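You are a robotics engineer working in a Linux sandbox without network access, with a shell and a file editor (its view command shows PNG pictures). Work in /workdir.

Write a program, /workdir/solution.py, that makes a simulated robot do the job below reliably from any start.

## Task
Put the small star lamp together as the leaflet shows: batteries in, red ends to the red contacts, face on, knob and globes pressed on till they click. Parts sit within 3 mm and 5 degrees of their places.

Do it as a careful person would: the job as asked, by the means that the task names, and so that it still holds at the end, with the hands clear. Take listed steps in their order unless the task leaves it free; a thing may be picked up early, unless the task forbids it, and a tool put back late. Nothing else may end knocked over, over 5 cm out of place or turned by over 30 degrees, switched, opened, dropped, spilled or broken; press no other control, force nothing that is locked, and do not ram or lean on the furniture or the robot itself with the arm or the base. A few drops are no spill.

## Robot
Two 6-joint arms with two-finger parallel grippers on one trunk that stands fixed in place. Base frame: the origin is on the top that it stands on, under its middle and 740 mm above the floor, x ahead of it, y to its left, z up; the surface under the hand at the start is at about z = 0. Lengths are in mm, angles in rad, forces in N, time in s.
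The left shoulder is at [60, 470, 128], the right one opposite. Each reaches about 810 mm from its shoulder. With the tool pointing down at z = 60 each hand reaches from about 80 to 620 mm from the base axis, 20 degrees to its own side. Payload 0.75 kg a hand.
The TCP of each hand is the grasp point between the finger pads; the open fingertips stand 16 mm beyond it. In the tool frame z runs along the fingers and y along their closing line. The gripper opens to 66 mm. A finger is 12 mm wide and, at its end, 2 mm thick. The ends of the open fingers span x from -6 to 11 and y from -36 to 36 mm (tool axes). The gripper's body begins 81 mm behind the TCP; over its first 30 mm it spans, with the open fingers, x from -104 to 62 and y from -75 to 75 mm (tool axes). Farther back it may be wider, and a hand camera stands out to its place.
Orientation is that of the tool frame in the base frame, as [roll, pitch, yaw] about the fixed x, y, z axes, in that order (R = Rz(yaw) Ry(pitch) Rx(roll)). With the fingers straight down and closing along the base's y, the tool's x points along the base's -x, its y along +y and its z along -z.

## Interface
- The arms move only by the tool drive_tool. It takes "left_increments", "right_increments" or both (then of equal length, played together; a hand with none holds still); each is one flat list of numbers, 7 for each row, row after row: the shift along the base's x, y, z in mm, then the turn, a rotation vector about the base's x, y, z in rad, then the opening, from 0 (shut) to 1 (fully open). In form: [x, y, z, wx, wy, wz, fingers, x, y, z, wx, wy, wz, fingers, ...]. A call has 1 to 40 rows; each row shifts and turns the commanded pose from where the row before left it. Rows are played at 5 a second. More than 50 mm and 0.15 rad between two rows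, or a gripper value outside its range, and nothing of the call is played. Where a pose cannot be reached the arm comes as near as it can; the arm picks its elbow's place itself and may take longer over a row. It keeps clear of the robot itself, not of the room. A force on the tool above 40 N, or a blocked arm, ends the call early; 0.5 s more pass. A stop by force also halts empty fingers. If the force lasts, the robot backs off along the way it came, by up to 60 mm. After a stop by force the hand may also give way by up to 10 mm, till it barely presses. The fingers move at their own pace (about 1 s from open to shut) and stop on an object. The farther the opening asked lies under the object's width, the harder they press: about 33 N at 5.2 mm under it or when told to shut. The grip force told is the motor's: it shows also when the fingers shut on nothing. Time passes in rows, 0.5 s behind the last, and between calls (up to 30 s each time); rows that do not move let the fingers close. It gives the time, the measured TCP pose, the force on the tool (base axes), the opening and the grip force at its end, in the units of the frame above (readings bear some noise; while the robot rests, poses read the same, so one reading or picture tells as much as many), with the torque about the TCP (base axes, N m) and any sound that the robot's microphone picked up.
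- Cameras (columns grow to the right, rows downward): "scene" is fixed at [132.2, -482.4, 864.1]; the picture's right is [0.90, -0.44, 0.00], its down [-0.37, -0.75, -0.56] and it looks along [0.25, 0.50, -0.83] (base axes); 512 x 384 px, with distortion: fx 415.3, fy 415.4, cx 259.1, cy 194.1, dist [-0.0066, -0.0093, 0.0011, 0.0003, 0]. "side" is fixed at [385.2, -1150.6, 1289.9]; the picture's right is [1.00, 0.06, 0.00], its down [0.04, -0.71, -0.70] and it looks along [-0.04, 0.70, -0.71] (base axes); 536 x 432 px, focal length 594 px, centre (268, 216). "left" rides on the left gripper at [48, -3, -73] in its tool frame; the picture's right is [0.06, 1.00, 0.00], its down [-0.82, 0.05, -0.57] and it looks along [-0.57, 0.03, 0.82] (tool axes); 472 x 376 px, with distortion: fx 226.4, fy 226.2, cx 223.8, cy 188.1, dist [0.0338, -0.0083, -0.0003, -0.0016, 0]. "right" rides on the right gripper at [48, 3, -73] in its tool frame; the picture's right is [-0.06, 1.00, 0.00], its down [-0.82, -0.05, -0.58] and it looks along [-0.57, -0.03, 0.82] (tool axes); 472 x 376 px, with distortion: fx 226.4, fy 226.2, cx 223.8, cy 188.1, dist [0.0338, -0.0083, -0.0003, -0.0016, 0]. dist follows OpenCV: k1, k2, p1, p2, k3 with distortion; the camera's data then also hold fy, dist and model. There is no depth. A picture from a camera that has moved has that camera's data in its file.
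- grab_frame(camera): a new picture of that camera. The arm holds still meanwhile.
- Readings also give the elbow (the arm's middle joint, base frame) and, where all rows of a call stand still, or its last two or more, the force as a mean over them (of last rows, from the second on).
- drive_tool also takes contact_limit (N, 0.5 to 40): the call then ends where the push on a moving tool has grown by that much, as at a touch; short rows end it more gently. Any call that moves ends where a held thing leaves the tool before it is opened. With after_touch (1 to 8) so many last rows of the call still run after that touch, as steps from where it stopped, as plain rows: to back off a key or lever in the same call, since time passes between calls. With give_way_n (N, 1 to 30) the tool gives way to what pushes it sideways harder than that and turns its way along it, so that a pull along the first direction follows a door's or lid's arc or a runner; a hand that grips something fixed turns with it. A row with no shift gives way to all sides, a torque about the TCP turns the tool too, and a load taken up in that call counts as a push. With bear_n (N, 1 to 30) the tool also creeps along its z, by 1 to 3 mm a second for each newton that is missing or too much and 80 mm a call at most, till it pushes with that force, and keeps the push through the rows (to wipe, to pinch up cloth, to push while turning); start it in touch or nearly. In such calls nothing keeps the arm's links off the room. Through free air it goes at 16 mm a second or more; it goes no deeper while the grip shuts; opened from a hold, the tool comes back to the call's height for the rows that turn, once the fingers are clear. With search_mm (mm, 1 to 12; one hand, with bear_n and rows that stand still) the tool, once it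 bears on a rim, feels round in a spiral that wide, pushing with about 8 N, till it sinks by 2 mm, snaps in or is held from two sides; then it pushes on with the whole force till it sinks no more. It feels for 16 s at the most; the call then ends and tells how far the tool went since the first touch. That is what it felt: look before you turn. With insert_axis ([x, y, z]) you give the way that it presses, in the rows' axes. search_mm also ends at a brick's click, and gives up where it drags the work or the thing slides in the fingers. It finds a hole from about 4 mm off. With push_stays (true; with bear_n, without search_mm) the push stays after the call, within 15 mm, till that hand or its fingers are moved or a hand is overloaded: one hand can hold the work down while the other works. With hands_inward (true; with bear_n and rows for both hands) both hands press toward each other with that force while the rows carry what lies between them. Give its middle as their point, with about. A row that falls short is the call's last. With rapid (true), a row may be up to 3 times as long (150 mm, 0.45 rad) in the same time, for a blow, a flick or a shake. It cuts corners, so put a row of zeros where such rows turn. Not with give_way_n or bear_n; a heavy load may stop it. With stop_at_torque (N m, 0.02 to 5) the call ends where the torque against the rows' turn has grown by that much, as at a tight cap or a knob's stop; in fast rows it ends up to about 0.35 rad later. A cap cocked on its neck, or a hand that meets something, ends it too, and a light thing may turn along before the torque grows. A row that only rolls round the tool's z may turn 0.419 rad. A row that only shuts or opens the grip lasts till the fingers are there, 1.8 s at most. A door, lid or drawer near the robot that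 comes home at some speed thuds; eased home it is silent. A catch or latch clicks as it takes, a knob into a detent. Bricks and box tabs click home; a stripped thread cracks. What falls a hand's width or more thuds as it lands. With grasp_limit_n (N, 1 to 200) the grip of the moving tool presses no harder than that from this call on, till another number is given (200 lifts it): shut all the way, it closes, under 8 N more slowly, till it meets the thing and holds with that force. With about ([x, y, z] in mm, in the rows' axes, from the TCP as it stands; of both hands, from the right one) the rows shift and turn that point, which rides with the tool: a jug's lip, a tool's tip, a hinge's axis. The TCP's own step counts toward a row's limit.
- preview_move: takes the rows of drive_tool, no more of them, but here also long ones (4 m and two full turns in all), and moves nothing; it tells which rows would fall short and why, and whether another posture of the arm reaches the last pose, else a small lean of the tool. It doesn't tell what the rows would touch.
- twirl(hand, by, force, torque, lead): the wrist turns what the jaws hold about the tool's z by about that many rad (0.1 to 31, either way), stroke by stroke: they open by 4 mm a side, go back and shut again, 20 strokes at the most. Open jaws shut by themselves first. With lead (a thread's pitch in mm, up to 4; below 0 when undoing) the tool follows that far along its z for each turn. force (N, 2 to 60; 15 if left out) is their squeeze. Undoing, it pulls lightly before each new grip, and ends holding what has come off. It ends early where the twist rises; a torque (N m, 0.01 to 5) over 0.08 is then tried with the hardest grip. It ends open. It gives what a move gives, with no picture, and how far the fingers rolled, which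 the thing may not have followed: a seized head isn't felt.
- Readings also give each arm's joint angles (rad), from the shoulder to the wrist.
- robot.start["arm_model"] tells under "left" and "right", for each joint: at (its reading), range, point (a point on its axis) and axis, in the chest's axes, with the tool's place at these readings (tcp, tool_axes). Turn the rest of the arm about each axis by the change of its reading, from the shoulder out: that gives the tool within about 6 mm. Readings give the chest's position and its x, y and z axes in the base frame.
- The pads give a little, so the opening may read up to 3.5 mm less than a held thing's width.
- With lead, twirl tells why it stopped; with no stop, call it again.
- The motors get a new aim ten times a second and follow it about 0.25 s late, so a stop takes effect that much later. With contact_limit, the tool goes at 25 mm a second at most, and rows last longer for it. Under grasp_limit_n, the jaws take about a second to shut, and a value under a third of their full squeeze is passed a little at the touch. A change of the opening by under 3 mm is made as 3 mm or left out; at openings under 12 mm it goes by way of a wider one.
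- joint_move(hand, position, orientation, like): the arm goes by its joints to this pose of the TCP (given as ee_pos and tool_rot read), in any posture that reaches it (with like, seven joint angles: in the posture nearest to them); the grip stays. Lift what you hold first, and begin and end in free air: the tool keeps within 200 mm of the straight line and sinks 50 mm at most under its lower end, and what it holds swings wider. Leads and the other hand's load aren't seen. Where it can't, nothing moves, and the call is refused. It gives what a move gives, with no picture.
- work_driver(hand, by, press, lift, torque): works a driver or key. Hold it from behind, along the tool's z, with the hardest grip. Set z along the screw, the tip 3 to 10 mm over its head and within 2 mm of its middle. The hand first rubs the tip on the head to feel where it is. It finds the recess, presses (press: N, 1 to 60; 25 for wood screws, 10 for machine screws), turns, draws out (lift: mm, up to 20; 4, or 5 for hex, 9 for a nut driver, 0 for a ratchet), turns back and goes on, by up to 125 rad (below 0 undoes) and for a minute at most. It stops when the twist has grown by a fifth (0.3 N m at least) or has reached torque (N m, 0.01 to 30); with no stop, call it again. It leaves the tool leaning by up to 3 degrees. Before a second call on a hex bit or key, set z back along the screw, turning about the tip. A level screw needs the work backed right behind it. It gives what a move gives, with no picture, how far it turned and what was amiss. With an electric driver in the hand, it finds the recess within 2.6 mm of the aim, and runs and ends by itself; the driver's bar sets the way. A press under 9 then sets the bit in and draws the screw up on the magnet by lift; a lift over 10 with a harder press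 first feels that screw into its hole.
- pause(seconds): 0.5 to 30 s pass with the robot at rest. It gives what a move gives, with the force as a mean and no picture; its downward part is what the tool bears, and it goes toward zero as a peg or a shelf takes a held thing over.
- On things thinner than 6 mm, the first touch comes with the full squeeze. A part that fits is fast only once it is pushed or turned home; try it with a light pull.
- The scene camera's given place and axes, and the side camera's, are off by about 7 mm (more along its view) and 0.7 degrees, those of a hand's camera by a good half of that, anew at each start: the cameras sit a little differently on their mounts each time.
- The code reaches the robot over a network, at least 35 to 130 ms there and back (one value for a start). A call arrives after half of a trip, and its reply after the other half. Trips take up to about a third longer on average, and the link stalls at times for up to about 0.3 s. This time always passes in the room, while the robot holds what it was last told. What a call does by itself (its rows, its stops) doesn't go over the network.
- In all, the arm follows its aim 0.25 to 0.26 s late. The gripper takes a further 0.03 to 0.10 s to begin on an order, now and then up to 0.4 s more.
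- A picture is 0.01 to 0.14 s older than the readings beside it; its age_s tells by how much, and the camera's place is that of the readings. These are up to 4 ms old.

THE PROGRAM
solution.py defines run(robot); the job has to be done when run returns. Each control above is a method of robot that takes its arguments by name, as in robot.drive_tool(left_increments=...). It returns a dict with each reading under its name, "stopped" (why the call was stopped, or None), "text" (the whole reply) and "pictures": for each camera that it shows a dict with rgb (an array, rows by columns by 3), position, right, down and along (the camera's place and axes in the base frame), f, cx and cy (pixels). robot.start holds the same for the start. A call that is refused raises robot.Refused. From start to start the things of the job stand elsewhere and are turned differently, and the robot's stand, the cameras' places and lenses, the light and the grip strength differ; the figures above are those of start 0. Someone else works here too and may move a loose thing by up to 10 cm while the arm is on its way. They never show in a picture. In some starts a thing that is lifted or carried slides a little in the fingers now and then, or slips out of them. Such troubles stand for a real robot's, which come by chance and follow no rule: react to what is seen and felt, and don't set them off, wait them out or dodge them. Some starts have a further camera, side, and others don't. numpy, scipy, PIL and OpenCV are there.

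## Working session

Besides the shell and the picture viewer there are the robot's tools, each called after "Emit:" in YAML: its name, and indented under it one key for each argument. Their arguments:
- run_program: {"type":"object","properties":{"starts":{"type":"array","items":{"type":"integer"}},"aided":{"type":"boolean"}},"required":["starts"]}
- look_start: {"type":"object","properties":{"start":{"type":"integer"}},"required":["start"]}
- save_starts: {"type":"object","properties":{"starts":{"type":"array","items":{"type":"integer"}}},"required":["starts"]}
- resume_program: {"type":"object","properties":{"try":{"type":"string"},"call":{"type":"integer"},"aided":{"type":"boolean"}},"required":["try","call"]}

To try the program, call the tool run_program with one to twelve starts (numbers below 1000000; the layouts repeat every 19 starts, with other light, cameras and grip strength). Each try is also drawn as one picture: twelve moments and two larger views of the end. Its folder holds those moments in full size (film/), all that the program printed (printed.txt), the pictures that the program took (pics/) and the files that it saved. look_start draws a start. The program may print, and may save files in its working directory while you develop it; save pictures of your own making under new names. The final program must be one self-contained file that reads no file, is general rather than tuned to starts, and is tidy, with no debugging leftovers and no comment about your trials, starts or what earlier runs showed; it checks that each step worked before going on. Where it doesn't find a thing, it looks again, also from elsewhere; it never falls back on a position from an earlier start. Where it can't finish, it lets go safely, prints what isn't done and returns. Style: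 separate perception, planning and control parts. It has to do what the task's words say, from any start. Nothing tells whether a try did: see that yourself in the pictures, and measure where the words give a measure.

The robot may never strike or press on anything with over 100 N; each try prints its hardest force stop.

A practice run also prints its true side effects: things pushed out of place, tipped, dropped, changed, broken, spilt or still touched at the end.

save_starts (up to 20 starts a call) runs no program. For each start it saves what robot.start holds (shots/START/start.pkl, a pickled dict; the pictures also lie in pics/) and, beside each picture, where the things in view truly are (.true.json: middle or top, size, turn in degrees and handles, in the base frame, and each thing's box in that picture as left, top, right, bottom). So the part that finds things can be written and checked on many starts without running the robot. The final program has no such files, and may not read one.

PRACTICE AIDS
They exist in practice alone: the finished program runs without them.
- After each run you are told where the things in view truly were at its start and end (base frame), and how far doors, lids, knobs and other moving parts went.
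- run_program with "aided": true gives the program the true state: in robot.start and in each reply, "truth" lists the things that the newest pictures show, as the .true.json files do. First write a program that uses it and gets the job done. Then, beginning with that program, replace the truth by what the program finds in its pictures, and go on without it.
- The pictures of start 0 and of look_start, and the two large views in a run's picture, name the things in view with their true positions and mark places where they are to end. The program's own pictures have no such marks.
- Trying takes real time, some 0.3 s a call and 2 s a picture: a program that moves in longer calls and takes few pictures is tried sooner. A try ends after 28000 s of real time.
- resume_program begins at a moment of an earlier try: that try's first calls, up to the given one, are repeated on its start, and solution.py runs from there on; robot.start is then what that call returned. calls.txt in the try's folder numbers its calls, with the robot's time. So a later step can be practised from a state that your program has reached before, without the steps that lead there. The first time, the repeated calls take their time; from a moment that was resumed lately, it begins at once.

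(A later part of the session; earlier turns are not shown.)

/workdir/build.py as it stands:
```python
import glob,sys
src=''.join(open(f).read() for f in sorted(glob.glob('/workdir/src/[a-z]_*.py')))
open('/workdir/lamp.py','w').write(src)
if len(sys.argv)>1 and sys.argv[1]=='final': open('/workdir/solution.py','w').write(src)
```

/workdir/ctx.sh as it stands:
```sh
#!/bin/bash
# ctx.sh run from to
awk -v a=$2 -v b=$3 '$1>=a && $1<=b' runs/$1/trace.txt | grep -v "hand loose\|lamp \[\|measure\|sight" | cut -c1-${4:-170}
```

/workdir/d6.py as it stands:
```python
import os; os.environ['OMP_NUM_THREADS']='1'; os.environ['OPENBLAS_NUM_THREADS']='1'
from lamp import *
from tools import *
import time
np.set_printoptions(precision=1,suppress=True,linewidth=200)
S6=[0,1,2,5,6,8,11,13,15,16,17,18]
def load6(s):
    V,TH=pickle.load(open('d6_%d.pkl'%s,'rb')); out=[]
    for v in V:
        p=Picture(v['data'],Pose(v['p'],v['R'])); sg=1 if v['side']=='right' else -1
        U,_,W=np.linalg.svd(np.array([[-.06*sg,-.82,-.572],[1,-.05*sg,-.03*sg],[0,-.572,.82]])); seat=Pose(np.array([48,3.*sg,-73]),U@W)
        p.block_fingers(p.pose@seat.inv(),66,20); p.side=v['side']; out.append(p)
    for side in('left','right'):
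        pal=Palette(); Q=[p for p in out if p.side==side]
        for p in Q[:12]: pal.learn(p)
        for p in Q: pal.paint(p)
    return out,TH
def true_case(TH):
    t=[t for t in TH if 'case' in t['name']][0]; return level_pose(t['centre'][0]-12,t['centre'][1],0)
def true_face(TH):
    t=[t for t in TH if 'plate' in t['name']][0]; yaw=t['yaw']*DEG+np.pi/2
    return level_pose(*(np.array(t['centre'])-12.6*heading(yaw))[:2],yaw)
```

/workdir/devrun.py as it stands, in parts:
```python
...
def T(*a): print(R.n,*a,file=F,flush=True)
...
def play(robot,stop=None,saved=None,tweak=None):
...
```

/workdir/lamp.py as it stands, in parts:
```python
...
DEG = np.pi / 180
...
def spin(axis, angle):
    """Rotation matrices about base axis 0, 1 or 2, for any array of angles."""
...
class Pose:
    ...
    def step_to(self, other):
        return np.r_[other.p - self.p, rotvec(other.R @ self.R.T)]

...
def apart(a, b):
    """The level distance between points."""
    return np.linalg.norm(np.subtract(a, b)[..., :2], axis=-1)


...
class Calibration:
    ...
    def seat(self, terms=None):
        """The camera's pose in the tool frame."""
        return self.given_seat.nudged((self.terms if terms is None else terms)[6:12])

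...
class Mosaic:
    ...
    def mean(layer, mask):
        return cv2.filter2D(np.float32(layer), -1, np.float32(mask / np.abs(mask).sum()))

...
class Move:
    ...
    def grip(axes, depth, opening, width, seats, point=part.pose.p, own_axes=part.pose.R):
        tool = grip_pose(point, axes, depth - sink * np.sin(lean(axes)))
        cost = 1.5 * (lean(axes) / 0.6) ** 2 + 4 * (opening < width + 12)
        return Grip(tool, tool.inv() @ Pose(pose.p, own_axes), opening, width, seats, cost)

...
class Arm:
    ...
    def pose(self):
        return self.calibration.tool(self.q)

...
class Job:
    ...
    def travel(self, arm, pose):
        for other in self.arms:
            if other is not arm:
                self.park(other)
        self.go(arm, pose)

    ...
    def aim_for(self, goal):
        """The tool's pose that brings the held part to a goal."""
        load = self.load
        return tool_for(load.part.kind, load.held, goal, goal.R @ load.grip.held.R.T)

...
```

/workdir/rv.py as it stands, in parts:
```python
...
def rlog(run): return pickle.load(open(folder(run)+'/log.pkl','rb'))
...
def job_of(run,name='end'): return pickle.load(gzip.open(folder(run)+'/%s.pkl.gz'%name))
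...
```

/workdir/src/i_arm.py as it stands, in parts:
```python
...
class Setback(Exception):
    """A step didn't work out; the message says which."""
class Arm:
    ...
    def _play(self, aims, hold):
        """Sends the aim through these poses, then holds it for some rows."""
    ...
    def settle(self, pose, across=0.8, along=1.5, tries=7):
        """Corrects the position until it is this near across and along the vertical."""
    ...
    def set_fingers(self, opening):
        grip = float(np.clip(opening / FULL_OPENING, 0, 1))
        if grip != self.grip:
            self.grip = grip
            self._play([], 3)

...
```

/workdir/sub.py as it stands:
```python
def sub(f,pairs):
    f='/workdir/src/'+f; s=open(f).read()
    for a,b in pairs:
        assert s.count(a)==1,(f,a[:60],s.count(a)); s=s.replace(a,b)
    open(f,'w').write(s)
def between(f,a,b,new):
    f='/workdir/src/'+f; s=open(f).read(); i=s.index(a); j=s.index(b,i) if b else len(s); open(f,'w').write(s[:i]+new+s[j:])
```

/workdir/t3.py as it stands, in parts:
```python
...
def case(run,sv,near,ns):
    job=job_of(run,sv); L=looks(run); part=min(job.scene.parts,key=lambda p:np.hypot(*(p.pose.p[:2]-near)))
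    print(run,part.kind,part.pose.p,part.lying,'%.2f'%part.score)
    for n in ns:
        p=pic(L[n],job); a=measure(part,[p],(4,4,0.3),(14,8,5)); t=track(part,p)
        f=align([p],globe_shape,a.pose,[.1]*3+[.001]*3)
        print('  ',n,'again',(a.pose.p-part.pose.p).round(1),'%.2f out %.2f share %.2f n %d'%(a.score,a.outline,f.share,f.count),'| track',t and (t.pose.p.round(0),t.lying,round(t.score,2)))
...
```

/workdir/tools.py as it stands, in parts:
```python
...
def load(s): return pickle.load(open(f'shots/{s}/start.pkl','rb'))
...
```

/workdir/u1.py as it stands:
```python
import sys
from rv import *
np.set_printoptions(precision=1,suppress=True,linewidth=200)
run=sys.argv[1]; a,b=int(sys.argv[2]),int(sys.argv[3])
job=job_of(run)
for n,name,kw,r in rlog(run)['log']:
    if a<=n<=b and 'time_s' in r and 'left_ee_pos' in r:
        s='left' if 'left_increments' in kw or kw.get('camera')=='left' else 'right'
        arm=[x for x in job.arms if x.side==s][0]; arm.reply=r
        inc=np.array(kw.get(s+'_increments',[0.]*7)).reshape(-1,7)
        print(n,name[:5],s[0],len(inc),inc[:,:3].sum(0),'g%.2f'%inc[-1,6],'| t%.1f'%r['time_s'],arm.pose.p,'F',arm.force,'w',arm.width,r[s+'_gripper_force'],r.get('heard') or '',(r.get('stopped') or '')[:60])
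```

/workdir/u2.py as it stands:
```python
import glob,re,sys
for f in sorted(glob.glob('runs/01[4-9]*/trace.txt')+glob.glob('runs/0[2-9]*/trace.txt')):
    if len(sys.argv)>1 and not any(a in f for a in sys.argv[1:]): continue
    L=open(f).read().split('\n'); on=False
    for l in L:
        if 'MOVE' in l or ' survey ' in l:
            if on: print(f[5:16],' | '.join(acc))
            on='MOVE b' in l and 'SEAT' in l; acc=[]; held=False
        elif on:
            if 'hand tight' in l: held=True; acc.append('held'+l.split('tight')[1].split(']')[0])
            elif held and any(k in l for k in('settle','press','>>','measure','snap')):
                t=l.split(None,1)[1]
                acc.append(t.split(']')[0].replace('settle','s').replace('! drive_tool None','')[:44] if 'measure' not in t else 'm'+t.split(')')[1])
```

Emit:
run_program:
  starts: [65,47,48,49,50,51,52]

```text
start 65: the program ran to its end; ended at 970 s after 659 calls; force stops 0; side effects: none; picture: runs/025_start65/film.png
truly, at the start (base frame, mm): star face plate middle [202.0, 265.0, 10.0], turned -9.0 degrees; battery middle [522.0, -311.0, 7.0], turned 61.0 degrees; battery middle [365.0, -253.0, 11.0], turned 75.0 degrees; lamp globe middle [113.0, -193.0, 13.0], turned 73.0 degrees; lamp globe middle [288.0, -224.0, 13.0], turned 34.0 degrees; lamp globe middle [38.0, -274.0, 13.0], turned -49.0 degrees; lamp globe middle [212.0, -256.0, 13.0], turned 89.0 degrees; lamp globe middle [161.0, -261.0, 13.0], turned -28.0 degrees; lamp globe middle [460.0, -360.0, 13.0], turned 12.0 degrees; dimmer knob middle [386.0, -198.0, 7.0], turned 113.0 degrees; star lamp case middle [315.0, -30.0, 29.0], turned -90.0 degrees; poppy seeds tin middle [388.0, -385.0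, 43.0], turned -107.0 degrees; cinnamon tin middle [308.0, -385.0, 43.0], turned -124.0 degrees; thyme tin middle [388.0, -465.0, 43.0], turned -73.0 degrees; mace tin middle [308.0, -465.0, 43.0], turned -90.0 degrees; cloves tin middle [228.0, -385.0, 43.0], turned -56.0 degrees
truly, at the end (base frame, mm): star face plate middle [314.0, -33.0, 40.0], turned -90.0 degrees; lamp globe middle [240.0, 11.0, 68.0], turned -116.0 degrees; lamp globe middle [240.0, -78.0, 68.0], turned 44.0 degrees; lamp globe middle [325.0, -105.0, 68.0], turned 47.0 degrees; lamp globe middle [301.0, -33.0, 68.0], turned -131.0 degrees; lamp globe middle [324.0, 39.0, 68.0], turned -44.0 degrees; lamp globe middle [377.0, -33.0, 68.0], turned 46.0 degrees; dimmer knob middle [258.0, -33.0, 45.0], turned 113.0 degrees; mace tin middle [308.0, -465.0, 43.0], turned -90.0 degrees; cinnamon tin middle [308.0, -385.0, 43.0], turned -124.0 degrees; thyme tin middle [388.0, -465.0, 43.0], turned -73.0 degrees; poppy seeds tin middle [388.0, -385.0, 43.0], turned -107.0 degrees; salt mill head middle [323.0, 455.0, 20.0], turned 90.0 degrees; pepper mill barrel middle [358.0, 540.0, 46.0], turned 90.0 degrees; paprika tin middle [228.0, -465.0, 43.0], turned -107.0 degrees; cloves tin middle [228.0, -385.0, 43.0], turned -56.0 degrees
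103 a battery doesn't lie as it did
659 the lamp is together
calls 659 pics 163 cpu 103 real 680 MB 416

start 47: the program ran to its end; ended at 1243 s after 778 calls; force stops 0; side effects: none; picture: runs/025_start47/film.png
truly, at the start (base frame, mm): star face plate middle [280.0, 347.0, 10.0], turned -180.0 degrees; battery middle [254.0, -86.0, 7.0], turned -5.0 degrees; battery middle [455.0, -73.0, 7.0], turned 90.0 degrees; lamp globe middle [133.0, -95.0, 13.0], turned 157.0 degrees; lamp globe middle [102.0, -231.0, 13.0], turned -167.0 degrees; lamp globe middle [212.0, -191.0, 13.0], turned 19.0 degrees; lamp globe middle [76.0, -99.0, 13.0], turned -71.0 degrees; lamp globe middle [459.0, -274.0, 13.0], turned -29.0 degrees; lamp globe middle [342.0, -182.0, 13.0], turned -22.0 degrees; dimmer knob middle [494.0, -80.0, 7.0], turned -25.0 degrees; star lamp case middle [315.0, 70.0, 29.0], turned -90.0 degrees; cinnamon tin middle [308.0, -285.0, 43.0], turned -124.0 degrees; cloves tin middle [228.0, -285.0, 43.0], turned -56.0 degrees; poppy seeds tin middle [388.0, -285.0, 43.0], turned -107.0 degrees; mace tin middle [308.0, -365.0, 43.0], turned -90.0 degrees; battery card middle [426.0, -155.0, 6.0], turned -90.0 degrees
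truly, at the end (base frame, mm): star face plate middle [313.0, 68.0, 40.0], turned -90.0 degrees; battery middle [322.0, 68.0, 18.0], turned -91.0 degrees; battery middle [280.0, 68.0, 17.0], turned -91.0 degrees; lamp globe middle [301.0, 68.0, 68.0], turned -13.0 degrees; lamp globe middle [325.0, -4.0, 68.0], turned -75.0 degrees; lamp globe middle [239.0, 23.0, 68.0], turned -75.0 degrees; lamp globe middle [239.0, 112.0, 68.0], turned -113.0 degrees; lamp globe middle [324.0, 141.0, 68.0], turned -149.0 degrees; lamp globe middle [377.0, 69.0, 68.0], turned -145.0 degrees; dimmer knob middle [258.0, 68.0, 45.0], turned 8.0 degrees; mace tin middle [308.0, -365.0, 43.0], turned -90.0 degrees; thyme tin middle [388.0, -365.0, 43.0], turned -73.0 degrees; paprika tin middle [228.0, -365.0, 43.0], turned -107.0 degrees; short divider middle [395.0, -514.0, 27.0], turned -90.0 degrees; short divider middle [433.0, -514.0, 27.0], turned -90.0 degrees; cinnamon tin middle [308.0, -285.0, 43.0], turned -124.0 degrees
111 the left arm was stopped: stopped in row 7 (left hand): the held thing left the tool; the commanded pose is now the measured one
263 a face doesn't lie as it did
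355 the left hand has no clear way
778 the lamp is together
calls 778 pics 192 cpu 131 real 831 MB 415

start 48: the program ran to its end; ended at 1088 s after 696 calls; force stops 0; side effects: none; picture: runs/025_start48/film.png
truly, at the start (base frame, mm): star face plate middle [291.0, 266.0, 10.0], turned -1.0 degrees; battery middle [218.0, -302.0, 7.0], turned 77.0 degrees; battery middle [465.0, -175.0, 7.0], turned -102.0 degrees; lamp globe middle [96.0, -180.0, 13.0], turned -135.0 degrees; lamp globe middle [62.0, -236.0, 13.0], turned -116.0 degrees; lamp globe middle [249.0, -208.0, 13.0], turned 93.0 degrees; lamp globe middle [343.0, -222.0, 13.0], turned 62.0 degrees; lamp globe middle [176.0, -184.0, 13.0], turned -85.0 degrees; lamp globe middle [494.0, -335.0, 13.0], turned 137.0 degrees; dimmer knob middle [554.0, -219.0, 7.0], turned 107.0 degrees; star lamp case middle [315.0, -30.0, 29.0], turned -90.0 degrees; poppy seeds tin middle [388.0, -385.0, 43.0], turned -107.0 degrees; cinnamon tin middle [308.0, -385.0, 43.0], turned -124.0 degrees; thyme tin middle [388.0, -465.0, 43.0], turned -73.0 degrees; mace tin middle [308.0, -465.0, 43.0], turned -90.0 degrees; cloves tin middle [228.0, -385.0, 43.0], turned -56.0 degrees
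truly, at the end (base frame, mm): star face plate middle [313.0, -39.0, 40.0], turned -90.0 degrees; battery middle [279.0, -39.0, 17.0], turned -90.0 degrees; lamp globe middle [300.0, -39.0, 68.0], turned 103.0 degrees; lamp globe middle [324.0, -111.0, 68.0], turned -32.0 degrees; lamp globe middle [239.0, 6.0, 68.0], turned -121.0 degrees; lamp globe middle [239.0, -83.0, 68.0], turned 93.0 degrees; lamp globe middle [376.0, -39.0, 68.0], turned 75.0 degrees; lamp globe middle [324.0, 33.0, 68.0], turned -30.0 degrees; dimmer knob middle [257.0, -39.0, 45.0], turned -147.0 degrees; mace tin middle [308.0, -465.0, 43.0], turned -90.0 degrees; cinnamon tin middle [308.0, -385.0, 43.0], turned -124.0 degrees; thyme tin middle [388.0, -465.0, 43.0], turned -73.0 degrees; poppy seeds tin middle [388.0, -385.0, 43.0], turned -107.0 degrees; salt mill head middle [323.0, 455.0, 20.0], turned 90.0 degrees; pepper mill barrel middle [358.0, 540.0, 46.0], turned 90.0 degrees; paprika tin middle [228.0, -465.0, 43.0], turned -107.0 degrees
696 the lamp is together
calls 696 pics 176 cpu 121 real 749 MB 417

start 49: the program ran to its end; ended at 1132 s after 713 calls; force stops 0; side effects: none; picture: runs/025_start49/film.png
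truly, at the start (base frame, mm): star face plate middle [341.0, 259.0, 10.0], turned 84.0 degrees; battery middle [99.0, -253.0, 7.0], turned 83.0 degrees; battery middle [332.0, -320.0, 7.0], turned -1.0 degrees; lamp globe middle [257.0, -307.0, 13.0], turned -92.0 degrees; lamp globe middle [287.0, -195.0, 13.0], turned 16.0 degrees; lamp globe middle [413.0, -182.0, 13.0], turned -89.0 degrees; lamp globe middle [537.0, -284.0, 13.0], turned -44.0 degrees; lamp globe middle [468.0, -183.0, 13.0], turned 62.0 degrees; lamp globe middle [318.0, -260.0, 13.0], turned -139.0 degrees; dimmer knob middle [144.0, -192.0, 7.0], turned -75.0 degrees; star lamp case middle [315.0, -30.0, 29.0], turned -90.0 degrees; thyme tin middle [388.0, -465.0, 43.0], turned -73.0 degrees; poppy seeds tin middle [388.0, -385.0, 43.0], turned -107.0 degrees; mace tin middle [308.0, -465.0, 43.0], turned -90.0 degrees; cinnamon tin middle [308.0, -385.0, 43.0], turned -124.0 degrees; paprika tin middle [228.0, -465.0, 43.0], turned -107.0 degrees
truly, at the end (base frame, mm): star face plate middle [313.0, -37.0, 40.0], turned -89.0 degrees; battery middle [322.0, -36.0, 17.0], turned -88.0 degrees; lamp globe middle [239.0, 7.0, 68.0], turned 45.0 degrees; lamp globe middle [241.0, -83.0, 68.0], turned 91.0 degrees; lamp globe middle [324.0, 36.0, 68.0], turned 33.0 degrees; lamp globe middle [377.0, -35.0, 68.0], turned 90.0 degrees; lamp globe middle [326.0, -109.0, 68.0], turned 90.0 degrees; lamp globe middle [302.0, -37.0, 68.0], turned 94.0 degrees; dimmer knob middle [259.0, -38.0, 45.0], turned -88.0 degrees; mace tin middle [308.0, -465.0, 43.0], turned -90.0 degrees; cinnamon tin middle [308.0, -385.0, 43.0], turned -124.0 degrees; thyme tin middle [388.0, -465.0, 43.0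], turned -73.0 degrees; poppy seeds tin middle [388.0, -385.0, 43.0], turned -107.0 degrees; salt mill head middle [323.0, 455.0, 20.0], turned 90.0 degrees; pepper mill barrel middle [358.0, 540.0, 46.0], turned 90.0 degrees; paprika tin middle [228.0, -465.0, 43.0], turned -107.0 degrees
713 the lamp is together
calls 713 pics 181 cpu 119 real 769 MB 413

start 50: the program ran to its end; ended at 899 s after 581 calls; force stops 0; side effects: none; picture: runs/025_start50/film.png
truly, at the start (base frame, mm): star face plate middle [234.0, 239.0, 10.0], turned -71.0 degrees; battery middle [561.0, -269.0, 7.0], turned 148.0 degrees; battery middle [113.0, -230.0, 7.0], turned 127.0 degrees; lamp globe middle [85.0, -337.0, 13.0], turned -180.0 degrees; lamp globe middle [184.0, -271.0, 13.0], turned 44.0 degrees; lamp globe middle [316.0, -320.0, 13.0], turned -173.0 degrees; lamp globe middle [247.0, -278.0, 13.0], turned 115.0 degrees; lamp globe middle [200.0, -193.0, 13.0], turned -95.0 degrees; lamp globe middle [461.0, -336.0, 13.0], turned -55.0 degrees; dimmer knob middle [346.0, -216.0, 7.0], turned 106.0 degrees; pepper mill barrel middle [358.0, 540.0, 46.0], turned 90.0 degrees; salt mill head middle [323.0, 455.0, 20.0], turned 90.0 degrees; knurled top nut middle [283.0, 545.0, 9.0], turned 90.0 degrees; mill spindle middle [373.0, 675.0, 79.0], turned -90.0 degrees; drive plate middle [218.0, 475.0, 6.0], turned 90.0 degrees; salt grinding ring middle [218.0, 550.0, 7.0], turned 90.0 degrees
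truly, at the end (base frame, mm): star face plate middle [317.0, -33.0, 40.0], turned -90.0 degrees; battery middle [324.0, -33.0, 17.0], turned -89.0 degrees; battery middle [282.0, -33.0, 17.0], turned -91.0 degrees; lamp globe middle [242.0, 11.0, 68.0], turned 107.0 degrees; lamp globe middle [327.0, 39.0, 68.0], turned -13.0 degrees; lamp globe middle [379.0, -33.0, 68.0], turned -45.0 degrees; lamp globe middle [327.0, -106.0, 68.0], turned 76.0 degrees; lamp globe middle [303.0, -33.0, 68.0], turned 61.0 degrees; lamp globe middle [242.0, -78.0, 68.0], turned 106.0 degrees; dimmer knob middle [260.0, -33.0, 45.0], turned 136.0 degrees; cinnamon tin middle [308.0, -385.0, 43.0], turned -124.0 degrees; mace tin middle [308.0, -465.0, 43.0], turned -90.0 degrees; poppy seeds tin middle [388.0, -385.0, 43.0], turned -107.0 degrees; thyme tin middle [388.0, -465.0, 43.0], turned -73.0 degrees; salt mill head middle [323.0, 455.0, 20.0], turned 90.0 degrees; pepper mill barrel middle [358.0, 540.0, 46.0], turned 90.0 degrees
581 the lamp is together
calls 581 pics 147 cpu 94 real 627 MB 418

start 51: the program ran to its end; ended at 916 s after 607 calls; force stops 0; side effects: none; picture: runs/025_start51/film.png
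truly, at the start (base frame, mm): star face plate middle [211.0, 254.0, 10.0], turned 176.0 degrees; battery middle [603.0, -248.0, 7.0], turned -162.0 degrees; battery middle [528.0, -247.0, 7.0], turned 33.0 degrees; lamp globe middle [190.0, -199.0, 13.0], turned 16.0 degrees; lamp globe middle [42.0, -209.0, 13.0], turned 26.0 degrees; lamp globe middle [322.0, -215.0, 13.0], turned 160.0 degrees; lamp globe middle [248.0, -221.0, 13.0], turned 72.0 degrees; lamp globe middle [299.0, -298.0, 13.0], turned 107.0 degrees; lamp globe middle [127.0, -264.0, 13.0], turned 10.0 degrees; dimmer knob middle [141.0, -220.0, 7.0], turned -171.0 degrees; star lamp case middle [315.0, -30.0, 29.0], turned -90.0 degrees; cinnamon tin middle [308.0, -385.0, 43.0], turned -124.0 degrees; cloves tin middle [228.0, -385.0, 43.0], turned -56.0 degrees; poppy seeds tin middle [388.0, -385.0, 43.0], turned -107.0 degrees; mace tin middle [308.0, -465.0, 43.0], turned -90.0 degrees; paprika tin middle [228.0, -465.0, 43.0], turned -107.0 degrees
truly, at the end (base frame, mm): star face plate middle [315.0, -35.0, 40.0], turned -90.0 degrees; battery middle [323.0, -34.0, 17.0], turned -90.0 degrees; battery middle [281.0, -34.0, 17.0], turned -89.0 degrees; lamp globe middle [326.0, -107.0, 68.0], turned 46.0 degrees; lamp globe middle [241.0, -79.0, 68.0], turned 104.0 degrees; lamp globe middle [378.0, -34.0, 68.0], turned 108.0 degrees; lamp globe middle [302.0, -34.0, 68.0], turned 109.0 degrees; lamp globe middle [241.0, 10.0, 68.0], turned 120.0 degrees; lamp globe middle [325.0, 38.0, 68.0], turned -45.0 degrees; dimmer knob middle [259.0, -34.0, 45.0], turned 174.0 degrees; mace tin middle [308.0, -465.0, 43.0], turned -90.0 degrees; cinnamon tin middle [308.0, -385.0, 43.0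], turned -124.0 degrees; thyme tin middle [388.0, -465.0, 43.0], turned -73.0 degrees; poppy seeds tin middle [388.0, -385.0, 43.0], turned -107.0 degrees; salt mill head middle [323.0, 455.0, 20.0], turned 90.0 degrees; pepper mill barrel middle [358.0, 540.0, 46.0], turned 90.0 degrees
150 a battery doesn't lie as it did
607 the lamp is together
calls 607 pics 154 cpu 98 real 670 MB 417

start 52: the program ran to its end; ended at 925 s after 626 calls; force stops 0; side effects: none; picture: runs/025_start52/film.png
truly, at the start (base frame, mm): star face plate middle [348.0, 253.0, 10.0], turned -54.0 degrees; battery middle [218.0, -296.0, 7.0], turned -126.0 degrees; battery middle [344.0, -195.0, 7.0], turned 103.0 degrees; lamp globe middle [58.0, -246.0, 13.0], turned -1.0 degrees; lamp globe middle [276.0, -314.0, 13.0], turned -155.0 degrees; lamp globe middle [223.0, -214.0, 13.0], turned 76.0 degrees; lamp globe middle [134.0, -316.0, 13.0], turned -34.0 degrees; lamp globe middle [129.0, -214.0, 13.0], turned 42.0 degrees; lamp globe middle [294.0, -197.0, 13.0], turned 176.0 degrees; dimmer knob middle [489.0, -330.0, 7.0], turned -136.0 degrees; star lamp case middle [315.0, -30.0, 29.0], turned -90.0 degrees; thyme tin middle [388.0, -465.0, 43.0], turned -73.0 degrees; mace tin middle [308.0, -465.0, 43.0], turned -90.0 degrees; poppy seeds tin middle [388.0, -385.0, 43.0], turned -107.0 degrees; cinnamon tin middle [308.0, -385.0, 43.0], turned -124.0 degrees; paprika tin middle [228.0, -465.0, 43.0], turned -107.0 degrees
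truly, at the end (base frame, mm): star face plate middle [314.0, -37.0, 40.0], turned -90.0 degrees; battery middle [279.0, -37.0, 17.0], turned -89.0 degrees; battery middle [321.0, -36.0, 17.0], turned -89.0 degrees; lamp globe middle [239.0, -82.0, 68.0], turned 60.0 degrees; lamp globe middle [239.0, 8.0, 68.0], turned 115.0 degrees; lamp globe middle [300.0, -36.0, 68.0], turned 109.0 degrees; lamp globe middle [323.0, 36.0, 68.0], turned -31.0 degrees; lamp globe middle [376.0, -36.0, 68.0], turned 50.0 degrees; lamp globe middle [324.0, -109.0, 68.0], turned 90.0 degrees; dimmer knob middle [257.0, -37.0, 45.0], turned -107.0 degrees; mace tin middle [308.0, -465.0, 43.0], turned -90.0 degrees; cinnamon tin middle [308.0, -385.0, 43.0], turned -124.0 degrees; thyme tin middle [388.0, -465.0, 43.0], turned -73.0 degrees; poppy seeds tin middle [388.0, -385.0, 43.0], turned -107.0 degrees; salt mill head middle [323.0, 455.0, 20.0], turned 90.0 degrees; pepper mill barrel middle [358.0, 540.0, 46.0], turned 90.0 degrees
626 the lamp is together
calls 626 pics 152 cpu 95 real 658 MB 416
```

```bash
cd /workdir; ./ctx.sh 025_start47 95 260 170 | grep -v "settle\|route"; ./ctx.sh 025_start47 335 400 200 | grep -v "settle"; python3 u2.py 025_start47; python3 u1.py 025_start47 108 113; ./ctx.sh 025_start65 97 150 150 | grep -v "settle"
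```

```text
97 MOVE b(252,-86,7.0 0.31) left -95/12 o66 c0.2 -> SEAT [281.4  69.9  17. ] 179/0 c0.4
99   track b(251,-85,7.0 0.33) [-0.9  0.5  0. ]
108   fingers 0 49.0
109   hand tight [ 3.6 -1.  17.2] [ 0.4 -1.  -0. ] [-1.2  0.  -0. ] 0.97
126 survey [267.9 -19.6 101.1] 190 f(280,359,-0.3 0.61) g(99,-227,13.9 L 0.59) g(211,-194,13.9 L 0.54) g(455,-277,13.9 L 0.45) k(492,-81,7.0 0.27) b(453,-74,7.0 0.24) g(7
129 MOVE b(270,-34,7.0 0.30) left -38/13 o30 c1.8 -> put [100. 120.   7.] -90/14 c10.1
131   track b(270,-34,7.0 0.42) [ 0.6 -0.1  0. ]
141   fingers 0 12.6
142   hand tight [ 5.9 -0.1 14.8] [ 0.1 -0.1 -0. ] [-0.1  0.  -0.5] 0.70
152 MOVE b(100,120,7.0 1.00) left 0/0 o66 c0.1 -> SEAT [323.3  69.7  17. ] 0/0 c0.2
154   track b(99,120,7.0 0.52) [-0.5  0.6  0. ]
160   fingers 0 48.9
161   hand tight [ 4.2  1.  14.8] [ 0.1  1.  -0. ] [1.4 0.  0.3] 1.00
187   ! drive_tool None snap 
189   press above 0.1 True
194 MOVE b(453,-74,7.0 0.24) right -179/0 o66 c0.3 -> put [130.  30.   7.] 14/0 c9.6
196   track b(453,-74,7.0 0.29) [-0.  -0.4  0. ]
206   fingers 0 48.9
207   hand tight [ 2.   1.1 15.4] [-0.   1.1  0. ] [-0.6  0.  -0.1] 0.76
218 MOVE b(129,29,7.0 1.00) left 14/0 o66 c0.2 -> SEAT [281.3  69.7  17. ] 0/0 c0.3
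220   track b(129,30,7.0 0.45) [-0.   0.8  0. ]
228   fingers 0 48.9
229   hand tight [ 3.2  0.8 17.3] [-0.3  0.8 -0. ] [1.3 0.  0.1] 0.97
252   ! drive_tool None snap 
254   press above -0.3 True
257 MOVE f(280,359,-0.3 0.61) left -105/0 o40 c0.1 -> SEAT [303.   67.8  30. ] -15/0 c0.2
338 MOVE g(99,-227,13.9 L 0.59) left -93/42 o42 c4.5 -> put [100.  150.   20.2] 139/37 c16.3
340   track g(99,-226,13.9 L 0.26) [-0.4  0.8  0. ]
353   fingers 0 26.0
354   hand tight [ 7.4  0.2 15.2] [-1.3  0.2  1.4] [-0. -0. -0.] 0.67
355   route left None
355 >> the left hand has no clear way
370 survey [  99.3 -226.9   13.9] 60 g(211,-194,13.9 L 0.54) g(455,-277,13.9 L 0.45) g(71,-99,13.9 L 0.22) g(132,-91,13.9 L 0.57) g(339,-185,13.9 L 0.53) g(99,-227,13.9 L 0.55)
374 MOVE g(132,-91,13.9 L 0.57) left 80/27 o42 c8.1 -> put [ 70.  180.   20.2] -116/50 c20.9
376   track g(132,-91,13.9 L 0.61) [0.3 0.1 0. ]
382   fingers 0 25.3
383   hand tight [ 1.4 -0.3 10.3] [ 0.3 -0.3  0.1] [-0.  0.  0.] 0.73
395 MOVE g(69,180,20.2 1.00) left -90/0 o44 c0.0 -> SEAT [302.   67.6  71.2] -60/0 c0.0
398   track g(70,179,20.2 0.52) [ 0.8 -1.6  0. ]
025_start47 held [ 3.6 -1.  17.2 | m: the held thing left the tool; the commanded pose is now the measured one None  | m: the held thing left the tool; the commanded pose is now the measured one
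025_start47 held [ 4.2  1.  14.8 | s [-0.2  0.1 -1.  | s [1.2 0.4 1.8 | m [ 1.4 -0.7  0.3] | s [-0.4  0.4 -1.4 |  snap  | press above 0.1 True
025_start47 held [ 3.2  0.8 17.3 | s [ 0.3 -0.1 -0.7 | s [ 0.9 -0.1  2.  | m [ 0.5  0.2 -0.1] | s [ 0.4 -0.1  0.7 |  snap  | press above -0.3 True
108 drive l 3 [0. 0. 0.] g0.00 | t249.0 [252.  -85.5  24.5] F [ 3.6 -9.6 -0.4] w 49.0 29.8  
110 drive l 3 [ 0.6 -0.3 49.5] g0.00 | t250.4 [251.8 -85.8  66.9] F [ 1.  -1.5 -2.4] w 49.0 30.5  
111 drive l 13 [ 20. 158.  50.] g0.00 | t252.8 [267.9 -19.6 101.1] F [-0.2  1.2 -0.9] w 0.0 23.3  stopped in row 7 (left hand): the held thing left the tool; 
112 drive l 3 [0. 0. 0.] g1.00 | t254.8 [267.9 -19.7 101.1] F [-0.8  1.4 -0.6] w 65.9 0.1  
113 drive l 29 [ 93.  115.9 120.8] g1.00 | t261.8 [362.5  92.  214.1] F [ 2.5 -2.2 -1.1] w 65.9 0.1  
98 MOVE b(519,-312,7.0 0.45) right -28/1 o66 c0.1 -> SEAT [280.2 -29.8  17. ] 179/0 c0.3
101   track b(518,-312,7.0 0.43) [-0.3  0.1  0. ]
103   track None 
103 >> a battery doesn't lie as it did
113 survey [ 518.8 -312.2    7. ] 150 f(198,253,-1.3 0.66) g(113,-193,13.9 L 0.62) g(32,-275,13.9 L 0.62) g(213,-255,13.9 L 0.58) g(157,-262,13.9 L 0.
115 MOVE b(530,-384,7.0 0.44) right -28/0 o66 c0.3 -> SEAT [322.2 -29.9  17. ] 179/0 c0.5
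117   track b(530,-383,7.0 0.45) [0.  0.2 0. ]
124   fingers 0 49.0
125   hand tight [ 3.7 -1.  15. ] [-0.2 -1.  -0. ] [-1.6  0.  -0.3] 1.00
147   ! drive_tool None snap 
149   press above -0.5 True
```

```bash
cd /workdir; python3 u1.py 025_start47 339 362; awk '$1>=338 && $1<=362' runs/025_start47/trace.txt | cut -c1-150; python3 rv.py 025_start47 340 342 344 354; cat src/a_base.py | sed -n 95,190p
```

```text
339 drive l 22 [-218.8 -596.2 -142.2] g0.64 | t601.9 [ 103.  -160.5   94.1] F [-1.1  5.6  0.7] w 40.3 0.1  
341 drive l 5 [  6.4 -34.4 -37.7] g0.64 | t603.9 [ 104.8 -195.    54.7] F [-2.1  7.6  0.6] w 40.3 0.1  
343 drive l 4 [ -7.  -17.4 -18.3] g0.64 | t605.5 [ 104.3 -211.7   35.9] F [-0.8  9.   0.7] w 40.3 0.1  
345 drive l 3 [ -4.1 -11.1 -11.5] g0.64 | t606.9 [  99.  -222.3   24.5] F [-0.8  9.8  0.6] w 40.3 0.0  
346 drive l 4 [ 0.7 -0.7 -0.2] g0.64 | t608.3 [ 100.1 -224.4   24.9] F [-0.1  1.9  1. ] w 40.3 0.0  
347 drive l 4 [-0.5  2.3 14.4] g0.64 | t609.7 [  99.7 -220.7   21.6] F [ 1.7 -8.4 -2.5] w 40.3 0.1  
348 drive l 4 [ 5.2 -4.6  8.3] g0.64 | t611.1 [  98.9 -223.9   27.6] F [ 0.7 -6.3 -2.3] w 40.3 0.0  
349 drive l 4 [  0.9   3.7 -25.1] g0.64 | t612.5 [ 100.8 -222.    21.9] F [-0.9  8.4  0.7] w 40.3 0.1  
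350 drive l 4 [-0.9 -3.4 23.8] g0.64 | t613.9 [  99.  -223.5   24.3] F [-0.1 -0.8 -2.8] w 40.3 0.0  
351 drive l 4 [ 0.8  4.  -6.7] g0.64 | t615.3 [  99.4 -221.9   22.9] F [  1.4 -11.4  -2.5] w 40.3 0.0  
352 drive l 4 [ 0.8 -3.7  7.6] g0.64 | t616.7 [ 101.  -224.8   29. ] F [ 0.1 -5.1 -2.3] w 40.3 0.0  
353 drive l 3 [0. 0. 0.] g0.00 | t618.3 [ 100.6 -224.3   30. ] F [-0.2 -0.9 -0.7] w 26.0 29.7  
355 drive l 3 [-0.7  1.9 45. ] g0.00 | t619.7 [ 100.6 -223.5   69.1] F [ 1.  -0.6 -3.6] w 26.0 29.9  
356 drive l 4 [-0.4  1.6 30. ] g0.00 | t621.3 [ 101.1 -223.9  100.6] F [-0.1 -1.  -2.9] w 26.0 29.5  
357 drive l 5 [  0.3   2.5 -52.3] g0.00 | t622.9 [ 101.4 -222.    73.5] F [-0.2 -0.8  1.8] w 26.0 30.1  
359 drive l 4 [ -5.5  -1.1 -31.4] g0.00 | t624.5 [ 102.2 -221.8   42.5] F [ 0.3 -1.2  2. ] w 26.0 30.5  
360 drive l 5 [ -1.9  -0.7 -10.8] g0.00 | t626.1 [ 100.3 -222.4   30.9] F [0.1 0.6 2. ] w 26.0 29.8  
361 drive l 3 [0. 0. 0.] g0.64 | t627.5 [ 100. -223.   31.] F [ 0.3 -1.1  2.2] w 42.1 0.1  
362 drive l 5 [ 9.1 27.4 49.7] g0.64 | t629.1 [ 102.5 -195.3   63. ] F [ 1.3 -9.7 -1.7] w 42.1 0.1  
338 MOVE g(99,-227,13.9 L 0.59) left -93/42 o42 c4.5 -> put [100.  150.   20.2] 139/37 c16.3
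340   track g(99,-226,13.9 L 0.26) [-0.4  0.8  0. ]
342   measure g(99,-226,13.9 L 0.28) [0.1 0.2 0. ]
344   measure g(99,-226,13.9 L 0.17) [ 0.2 -0.2  0. ]
352   settle [ 0.9 -2.2  5. ] [-0.5 -0.1  0.3]
353   fingers 0 26.0
354   hand tight [ 7.4  0.2 15.2] [-1.3  0.2  1.4] [-0. -0. -0.] 0.67
354   hand loose [ 7.8  0.1 13.5] [ 0.4 -0.1 -1.8] [-0.  0.  0.] 0.89
355   route left None
355 >> the left hand has no clear way
358   hand loose [ 7.7  0.1 13.7] [-0.1  0.1  0.2] [-0. -0.  0.] 0.89
360   settle [ 0.2 -0.1 -0.3] [-0.1  0.2  0. ]
        return Pose(self.p + by, self.R)

    def backed(self, distance):
        """Drawn back along its own z, as a hand is along its fingers."""
        return self.shifted(-distance * self.R[:, 2])

    def nudged(self, step):
        """Shifted by step[:3] and turned in place by the rotation vector step[3:]."""
        return Pose(self.p + step[:3], turn(step[3:]) @ self.R)

    def step_to(self, other):
        return np.r_[other.p - self.p, rotvec(other.R @ self.R.T)]

    @property
    def yaw(self):
        return float(bearing(self.R[:, 0]))


def level_pose(x, y, yaw, z=0.0):
    return Pose(np.array([x, y, z], float), spin(2, yaw))


def ground_grid(low, high, cell, z=0.0):
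    x, y = np.meshgrid(np.arange(low[0], high[0], cell), np.arange(low[1], high[1], cell), indexing="ij")
    return np.stack([x, y, np.full(x.shape, float(z))], -1)


def apart(a, b):
    """The level distance between points."""
    return np.linalg.norm(np.subtract(a, b)[..., :2], axis=-1)


class Kinematics:
    """Closed-form model of one arm: waist, shoulder, elbow and a ball wrist."""

    def __init__(self, model, chest):
        point = np.array(model["point"], float)
        upper, fore = point[3] - point[1], point[5] - point[3]
        self.shoulder = point[1] + chest
        self.upper, self.fore = np.linalg.norm(upper), np.linalg.norm(fore)
        self.hand = np.linalg.norm(model["tcp"] - point[5])
        self.crook = model["at"][3] - np.arccos(unit(upper) @ unit(fore))
        self.range = np.delete(np.array(model["range"], float), 2, axis=0)

    def links(self, q):
        """Elbow, wrist, TCP and tool axes for joint angles of shape (..., 6)."""
        q = np.asarray(q, float)
        waist = spin(2, q[..., 0])
        elbow = self.shoulder + self.upper * (waist @ spin(1, q[..., 1] + self.crook))[..., 2]
        forearm = waist @ spin(1, q[..., 1] + q[..., 2])
        wrist = elbow + self.fore * forearm[..., 2]
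        axes = forearm @ spin(2, q[..., 3]) @ spin(1, q[..., 4]) @ spin(2, q[..., 5])
        return elbow, wrist, wrist + self.hand * axes[..., 2], axes

    def forward(self, q):
        return Pose(*self.links(q)[2:])

    def inverse(self, p, axes):
        """Joint angles for tool poses; out of reach, the elbow comes out straight."""
        w = p - self.hand * axes[..., 2] - self.shoulder
        out = np.hypot(w[..., 0], w[..., 1])
        bend = np.arccos(np.clip((out ** 2 + w[..., 2] ** 2 - self.upper ** 2 - self.fore ** 2)
                                 / (2 * self.upper * self.fore), -1, 1))
        waist = bearing(w)
        lift = np.arctan2(out, w[..., 2]) - self.crook - np.arctan2(
            self.fore * np.sin(bend), self.upper + self.fore * np.cos(bend))
        m = np.swapaxes(spin(2, waist) @ spin(1, lift + bend + self.crook), -1, -2) @ axes
        return np.stack([waist, lift, bend + self.crook, np.arctan2(m[..., 1, 2], m[..., 0, 2]),
                         np.arccos(np.clip(m[..., 2, 2], -1, 1)),
                         np.arctan2(m[..., 2, 1], -m[..., 2, 0])], -1)

    def jacobian(self, q):
        here = self.forward(q)
        return np.stack([here.step_to(self.forward(q + 1e-5 * e)) / 1e-5 for e in np.eye(6)], 1)

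    def levers(self, q):
        """How hard the arm's weight pulls on each joint, in arbitrary units near 1."""
        q = np.asarray(q, float)
        elbow, wrist, tcp, axes = self.links(q)
        out = heading(q[..., 0])
        hand = (tcp - wrist) / 2
        reach = lambda a, b: np.sum((a - b) * out, -1)
        forearm = spin(2, q[..., 0]) @ spin(1, q[..., 1] + q[..., 2])
        pitch_axis = (forearm @ spin(2, q[..., 3]))[..., 1]
        about = lambda axis: np.sum(np.cross(hand, -Z) * axis, -1) / 100
        at_elbow = (1.25 * reach(wrist, elbow) + 0.9 * reach(hand, 0)) / 400
        at_shoulder = at_elbow + 2.0 * reach(elbow, self.shoulder) / 400
        zero = np.zeros_like(at_elbow)
        return np.stack([zero, at_shoulder, at_elbow, about(forearm[..., 2]), about(pitch_axis), zero], -1)

    def strain(self, q):
        """A cost that rises near joint ends, a straight elbow and a straight wrist; infinite past them."""
        low = np.maximum(self.range[:, 0] + 0.12, [-9, -9, self.crook + 0.3, -1.6, 0.25, -9])
        high = np.minimum(self.range[:, 1] - 0.12, [9, 9, 9, 1.6, 9, 9])
        slack = np.minimum(q - low, high - q)
        return np.where(slack.min(-1) < 0, np.inf, 8 * np.sum(ramp(slack, 0.25, 0) ** 2, -1))
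```

View /workdir/v/a.png

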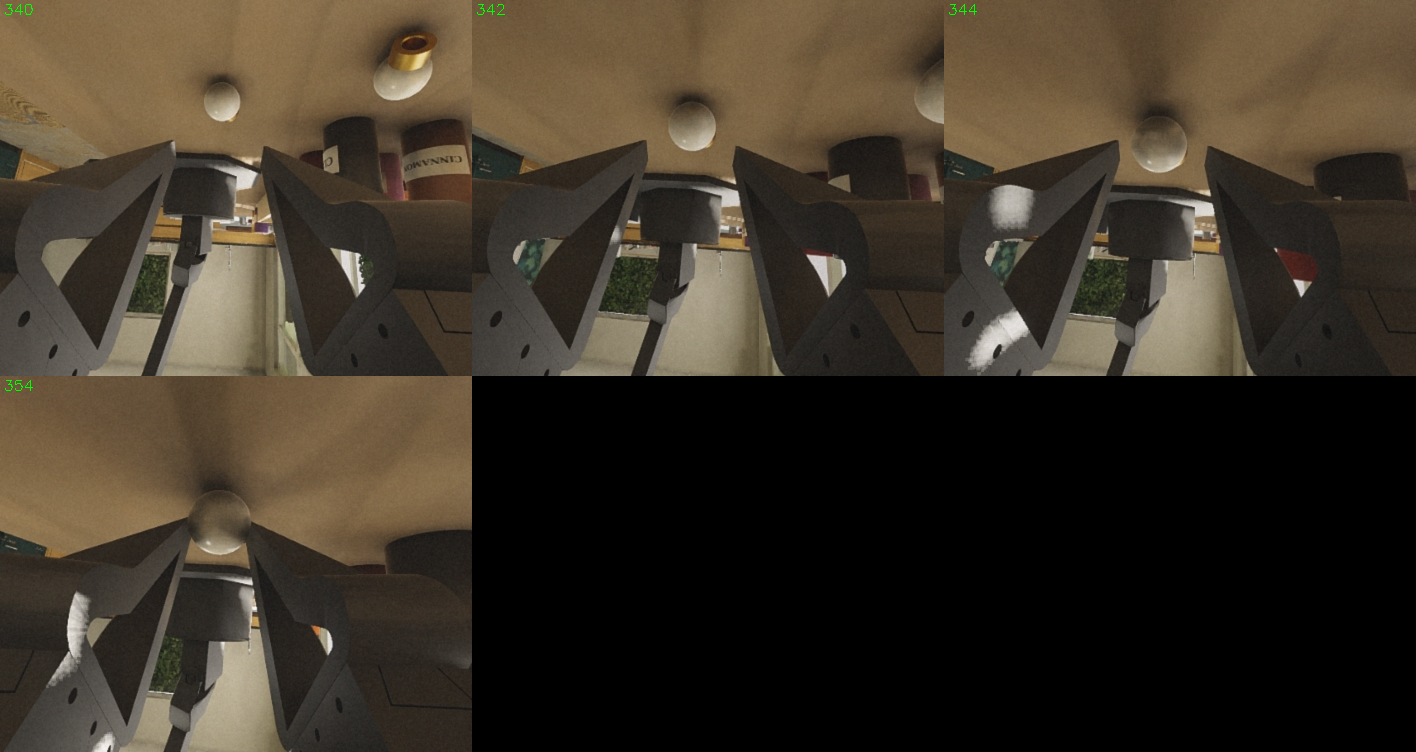

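```bash
cd /workdir; cat > u5.py <<'E'
import sys
from rv import *
np.set_printoptions(precision=2,suppress=True,linewidth=200)
# settle steps: 4-row calls whose rows 2..4 are still, preceding a 'settle' line
allr=[]; fin=[]
for f in sorted(glob.glob('/workdir/runs/0*/trace.txt')):
    run=f.split('/')[-2]
    if not any(run.startswith(a) for a in sys.argv[1:]): continue
    job=job_of(run); log=rlog(run)['log']; D={n:(name,kw,r) for n,name,kw,r in log}
    for l in open(f):
        w=l.split()
        if w[1]!='settle': continue
        n=int(w[0]); e=np.array(l.split('[')[1].split(']')[0].split(),float)
        side='left' if 'left_increments' in D[n][1] else 'right'; k=0
        while D[n-k][0]=='drive_tool' and side+'_increments' in D[n-k][1] and len(D[n-k][1][side+'_increments'])==28 and not np.any(np.reshape(D[n-k][1][side+'_increments'],(-1,7))[1:,:6]): k+=1
        arm=[x for x in job.arms if x.side==side][0]
        if 'left_ee_pos' not in D[n][2]: continue
        arm.reply=D[n][2]; fin.append((k,np.hypot(*e[:2]),e[2],apart(arm.pose.p,arm.kin.shoulder),run,n))
fin=sorted(fin,key=lambda r:-np.hypot(r[1],r[2]))
print(len(fin),np.bincount([r[0] for r in fin]))
for r in [r for r in fin if r[0]>=7][:25]: print('%d %.1f %.1f R%d %s %d'%r)
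R=np.array([r[:4] for r in fin])
for lo in range(250,750,70): s=(R[:,3]>lo)&(R[:,3]<=lo+70); print(lo,s.sum(),R[s,0].mean().round(1),(R[s,0]>=7).mean().round(2))
E
python3 u5.py 018 019 024 025
```

```text
1221 [495 286 147  94  54  41  29  75]
7 2.4 5.0 R696 025_start47 352
7 2.5 -2.6 R495 019_start34 272
7 1.9 2.4 R533 019_start40 150
7 2.4 -1.7 R290 018_start23 159
7 1.9 -1.8 R560 018_start30 205
7 2.5 -0.6 R485 019_start40 173
7 2.1 1.2 R282 024_start55 426
7 1.9 1.2 R604 019_start36 182
7 1.4 1.7 R538 024_start43 411
7 1.8 1.3 R291 024_start42 160
7 1.9 1.0 R315 019_start37 581
7 1.5 -1.5 R381 024_start55 785
7 0.9 -1.8 R517 025_start65 353
7 1.9 -0.6 R539 024_start43 314
7 1.8 0.7 R257 019_start40 388
7 0.9 1.7 R348 019_start35 650
7 1.1 1.5 R318 024_start41 458
7 1.2 1.4 R384 025_start51 572
7 0.7 1.7 R337 018_start30 669
7 0.6 -1.7 R546 019_start37 615
7 1.1 -1.4 R279 025_start65 496
7 1.0 1.3 R301 025_start52 524
7 1.6 -0.2 R621 019_start36 209
7 1.1 -1.2 R475 024_start55 465
7 1.4 -0.7 R528 024_start42 260
250 234 1.5 0.08
320 286 1.5 0.07
390 160 1.2 0.02
460 313 1.5 0.04
530 157 2.3 0.1
600 11 3.6 0.27
670 3 2.7 0.33
740 0 nan nan/workdir/u5.py:23: RuntimeWarning: Mean of empty slice.
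  for lo in range(250,750,70): s=(R[:,3]>lo)&(R[:,3]<=lo+70); print(lo,s.sum(),R[s,0].mean().round(1),(R[s,0]>=7).mean().round(2))
numpy/_core/_methods.py:144: RuntimeWarning: invalid value encountered in scalar divide
  ret = ret.dtype.type(ret / rcount)
```

```bash
cd /workdir; python3 - <<'E'
from sub import *
between('i_arm.py','    def settle(self','            q = self.q\n            step','''    def settle(self, pose, across=0.8, along=1.5, tries=12):
        """Corrects the position until it is this near across and along the vertical; in time, less will do."""
        for attempt in range(tries):
            miss = self.pose.step_to(pose) / max(1, attempt / 4)
            if np.hypot(*miss[:2]) < across and abs(miss[2]) < along and np.linalg.norm(miss[3:]) < 1.3 * DEG:
                return
''')
E
python3 build.py; grep " survey " runs/025_start48/trace.txt | cut -c1-30
cat > drops.py <<'E'
import sys; sys.path.insert(0,'/workdir')
import devrun, numpy as np
from devrun import *
def dropper(kind,places,order):
    def tweak(job):
        job.ORDER=order; ins=Job.insert; left=list(places)
        def insert(j,seat,goal):
            if seat.kind==kind and left:
                x,y,z,yaw=left.pop(0); arm=j.load.grip.arm
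                g=Pose(j.scene.case.p+[x,y,z],spin(2,yaw*DEG)@goal.R)
                j.travel(arm,j.aim_for(g)); arm.grip=min(1,arm.width/66+0.3); arm._play([],3); arm.set_fingers(0)
                devrun.T('DROP',x,y,z,yaw); raise Setback('dropped on purpose')
            return ins(j,seat,goal)
        Job.insert=insert
    return tweak
E
cat > solution.py <<'E'
import sys; sys.path.insert(0,'/workdir')
import devrun, drops
def run(robot): devrun.play(robot,saved='/workdir/runs/025_start48/survey1.pkl.gz',tweak=drops.dropper('battery',[(10,-45,85,20),(-20,40,85,-30),(40,10,85,40),(-40,-20,85,0)],('battery',)))
E
```

```text
100 survey [301.6 -32.8   0. ]
191 survey [301.2 -32.8   0. ]
```

Emit:
resume_program:
  try: "025_start48"
  call: 100

```text
start 48: the program ran to its end; ended at 1092 s after 457 calls; force stops 4, the hardest at 44 N; side effects: none; picture: runs/026_start48/film.png
truly, at the start (base frame, mm): star face plate middle [291.0, 266.0, 10.0], turned -1.0 degrees; battery middle [218.0, -302.0, 7.0], turned 77.0 degrees; battery middle [465.0, -175.0, 7.0], turned -102.0 degrees; lamp globe middle [96.0, -180.0, 13.0], turned -135.0 degrees; lamp globe middle [62.0, -236.0, 13.0], turned -116.0 degrees; lamp globe middle [249.0, -208.0, 13.0], turned 93.0 degrees; lamp globe middle [343.0, -222.0, 13.0], turned 62.0 degrees; lamp globe middle [176.0, -184.0, 13.0], turned -85.0 degrees; lamp globe middle [494.0, -335.0, 13.0], turned 137.0 degrees; dimmer knob middle [554.0, -219.0, 7.0], turned 107.0 degrees; star lamp case middle [315.0, -30.0, 29.0], turned -90.0 degrees; poppy seeds tin middle [388.0, -385.0, 43.0], turned -107.0 degrees; cinnamon tin middle [308.0, -385.0, 43.0], turned -124.0 degrees; thyme tin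 middle [388.0, -465.0, 43.0], turned -73.0 degrees; mace tin middle [308.0, -465.0, 43.0], turned -90.0 degrees; cloves tin middle [228.0, -385.0, 43.0], turned -56.0 degrees
truly, at the end (base frame, mm): star face plate middle [291.0, 266.0, 10.0], turned -1.0 degrees; battery middle [251.0, -76.0, 26.0], turned 37.0 degrees; battery middle [342.0, 0.0, 31.0], turned -113.0 degrees; lamp globe middle [96.0, -180.0, 13.0], turned -135.0 degrees; lamp globe middle [62.0, -236.0, 13.0], turned -116.0 degrees; lamp globe middle [249.0, -208.0, 13.0], turned 93.0 degrees; lamp globe middle [343.0, -222.0, 13.0], turned 62.0 degrees; lamp globe middle [176.0, -184.0, 13.0], turned -85.0 degrees; lamp globe middle [494.0, -335.0, 13.0], turned 137.0 degrees; dimmer knob middle [554.0, -219.0, 7.0], turned 107.0 degrees; mace tin middle [308.0, -465.0, 43.0], turned -90.0 degrees; cinnamon tin middle [308.0, -385.0, 43.0], turned -124.0 degrees; thyme tin middle [388.0, -465.0, 43.0], turned -73.0 degrees; poppy seeds tin middle [388.0, -385.0, 43.0], turned -107.0 degrees; salt mill head middle [323.0, 455.0, 20.0], turned 90.0 degrees; pepper mill barrel middle [358.0, 540.0, 46.0], turned 90.0 degrees
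17 dropped on purpose
53 dropped on purpose
80 the right arm was stopped: stopped in row 3 (right hand): the force on the tool passed its limit at 43 N (the readings are from after the stop); the commanded pose is now the measured one
156 the right arm was stopped: stopped in row 2 (right hand): the force on the tool passed its limit at 44 N (the readings are from after the stop); the commanded pose is now the measured one
170 the right arm was stopped: stopped in row 4 (right hand): the force on the tool passed its limit at 40 N (the readings are from after the stop); the commanded pose is now the measured one
211 the left arm was stopped: stopped in row 3 (left hand): the held thing left the tool; the commanded pose is now the measured one
274 the right arm was stopped: stopped in row 3 (right hand): the force on the tool passed its limit at 40 N (the readings are from after the stop); the commanded pose is now the measured one
279 a battery doesn't lie as it did
307 the right arm was stopped: out of reach
367 a battery doesn't lie as it did
442 the fingers missed a battery
457 not done: battery, battery, face, knob, globe, globe, globe, globe, globe, globe
calls 457 pics 146 cpu 137 real 488 MB 377
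```

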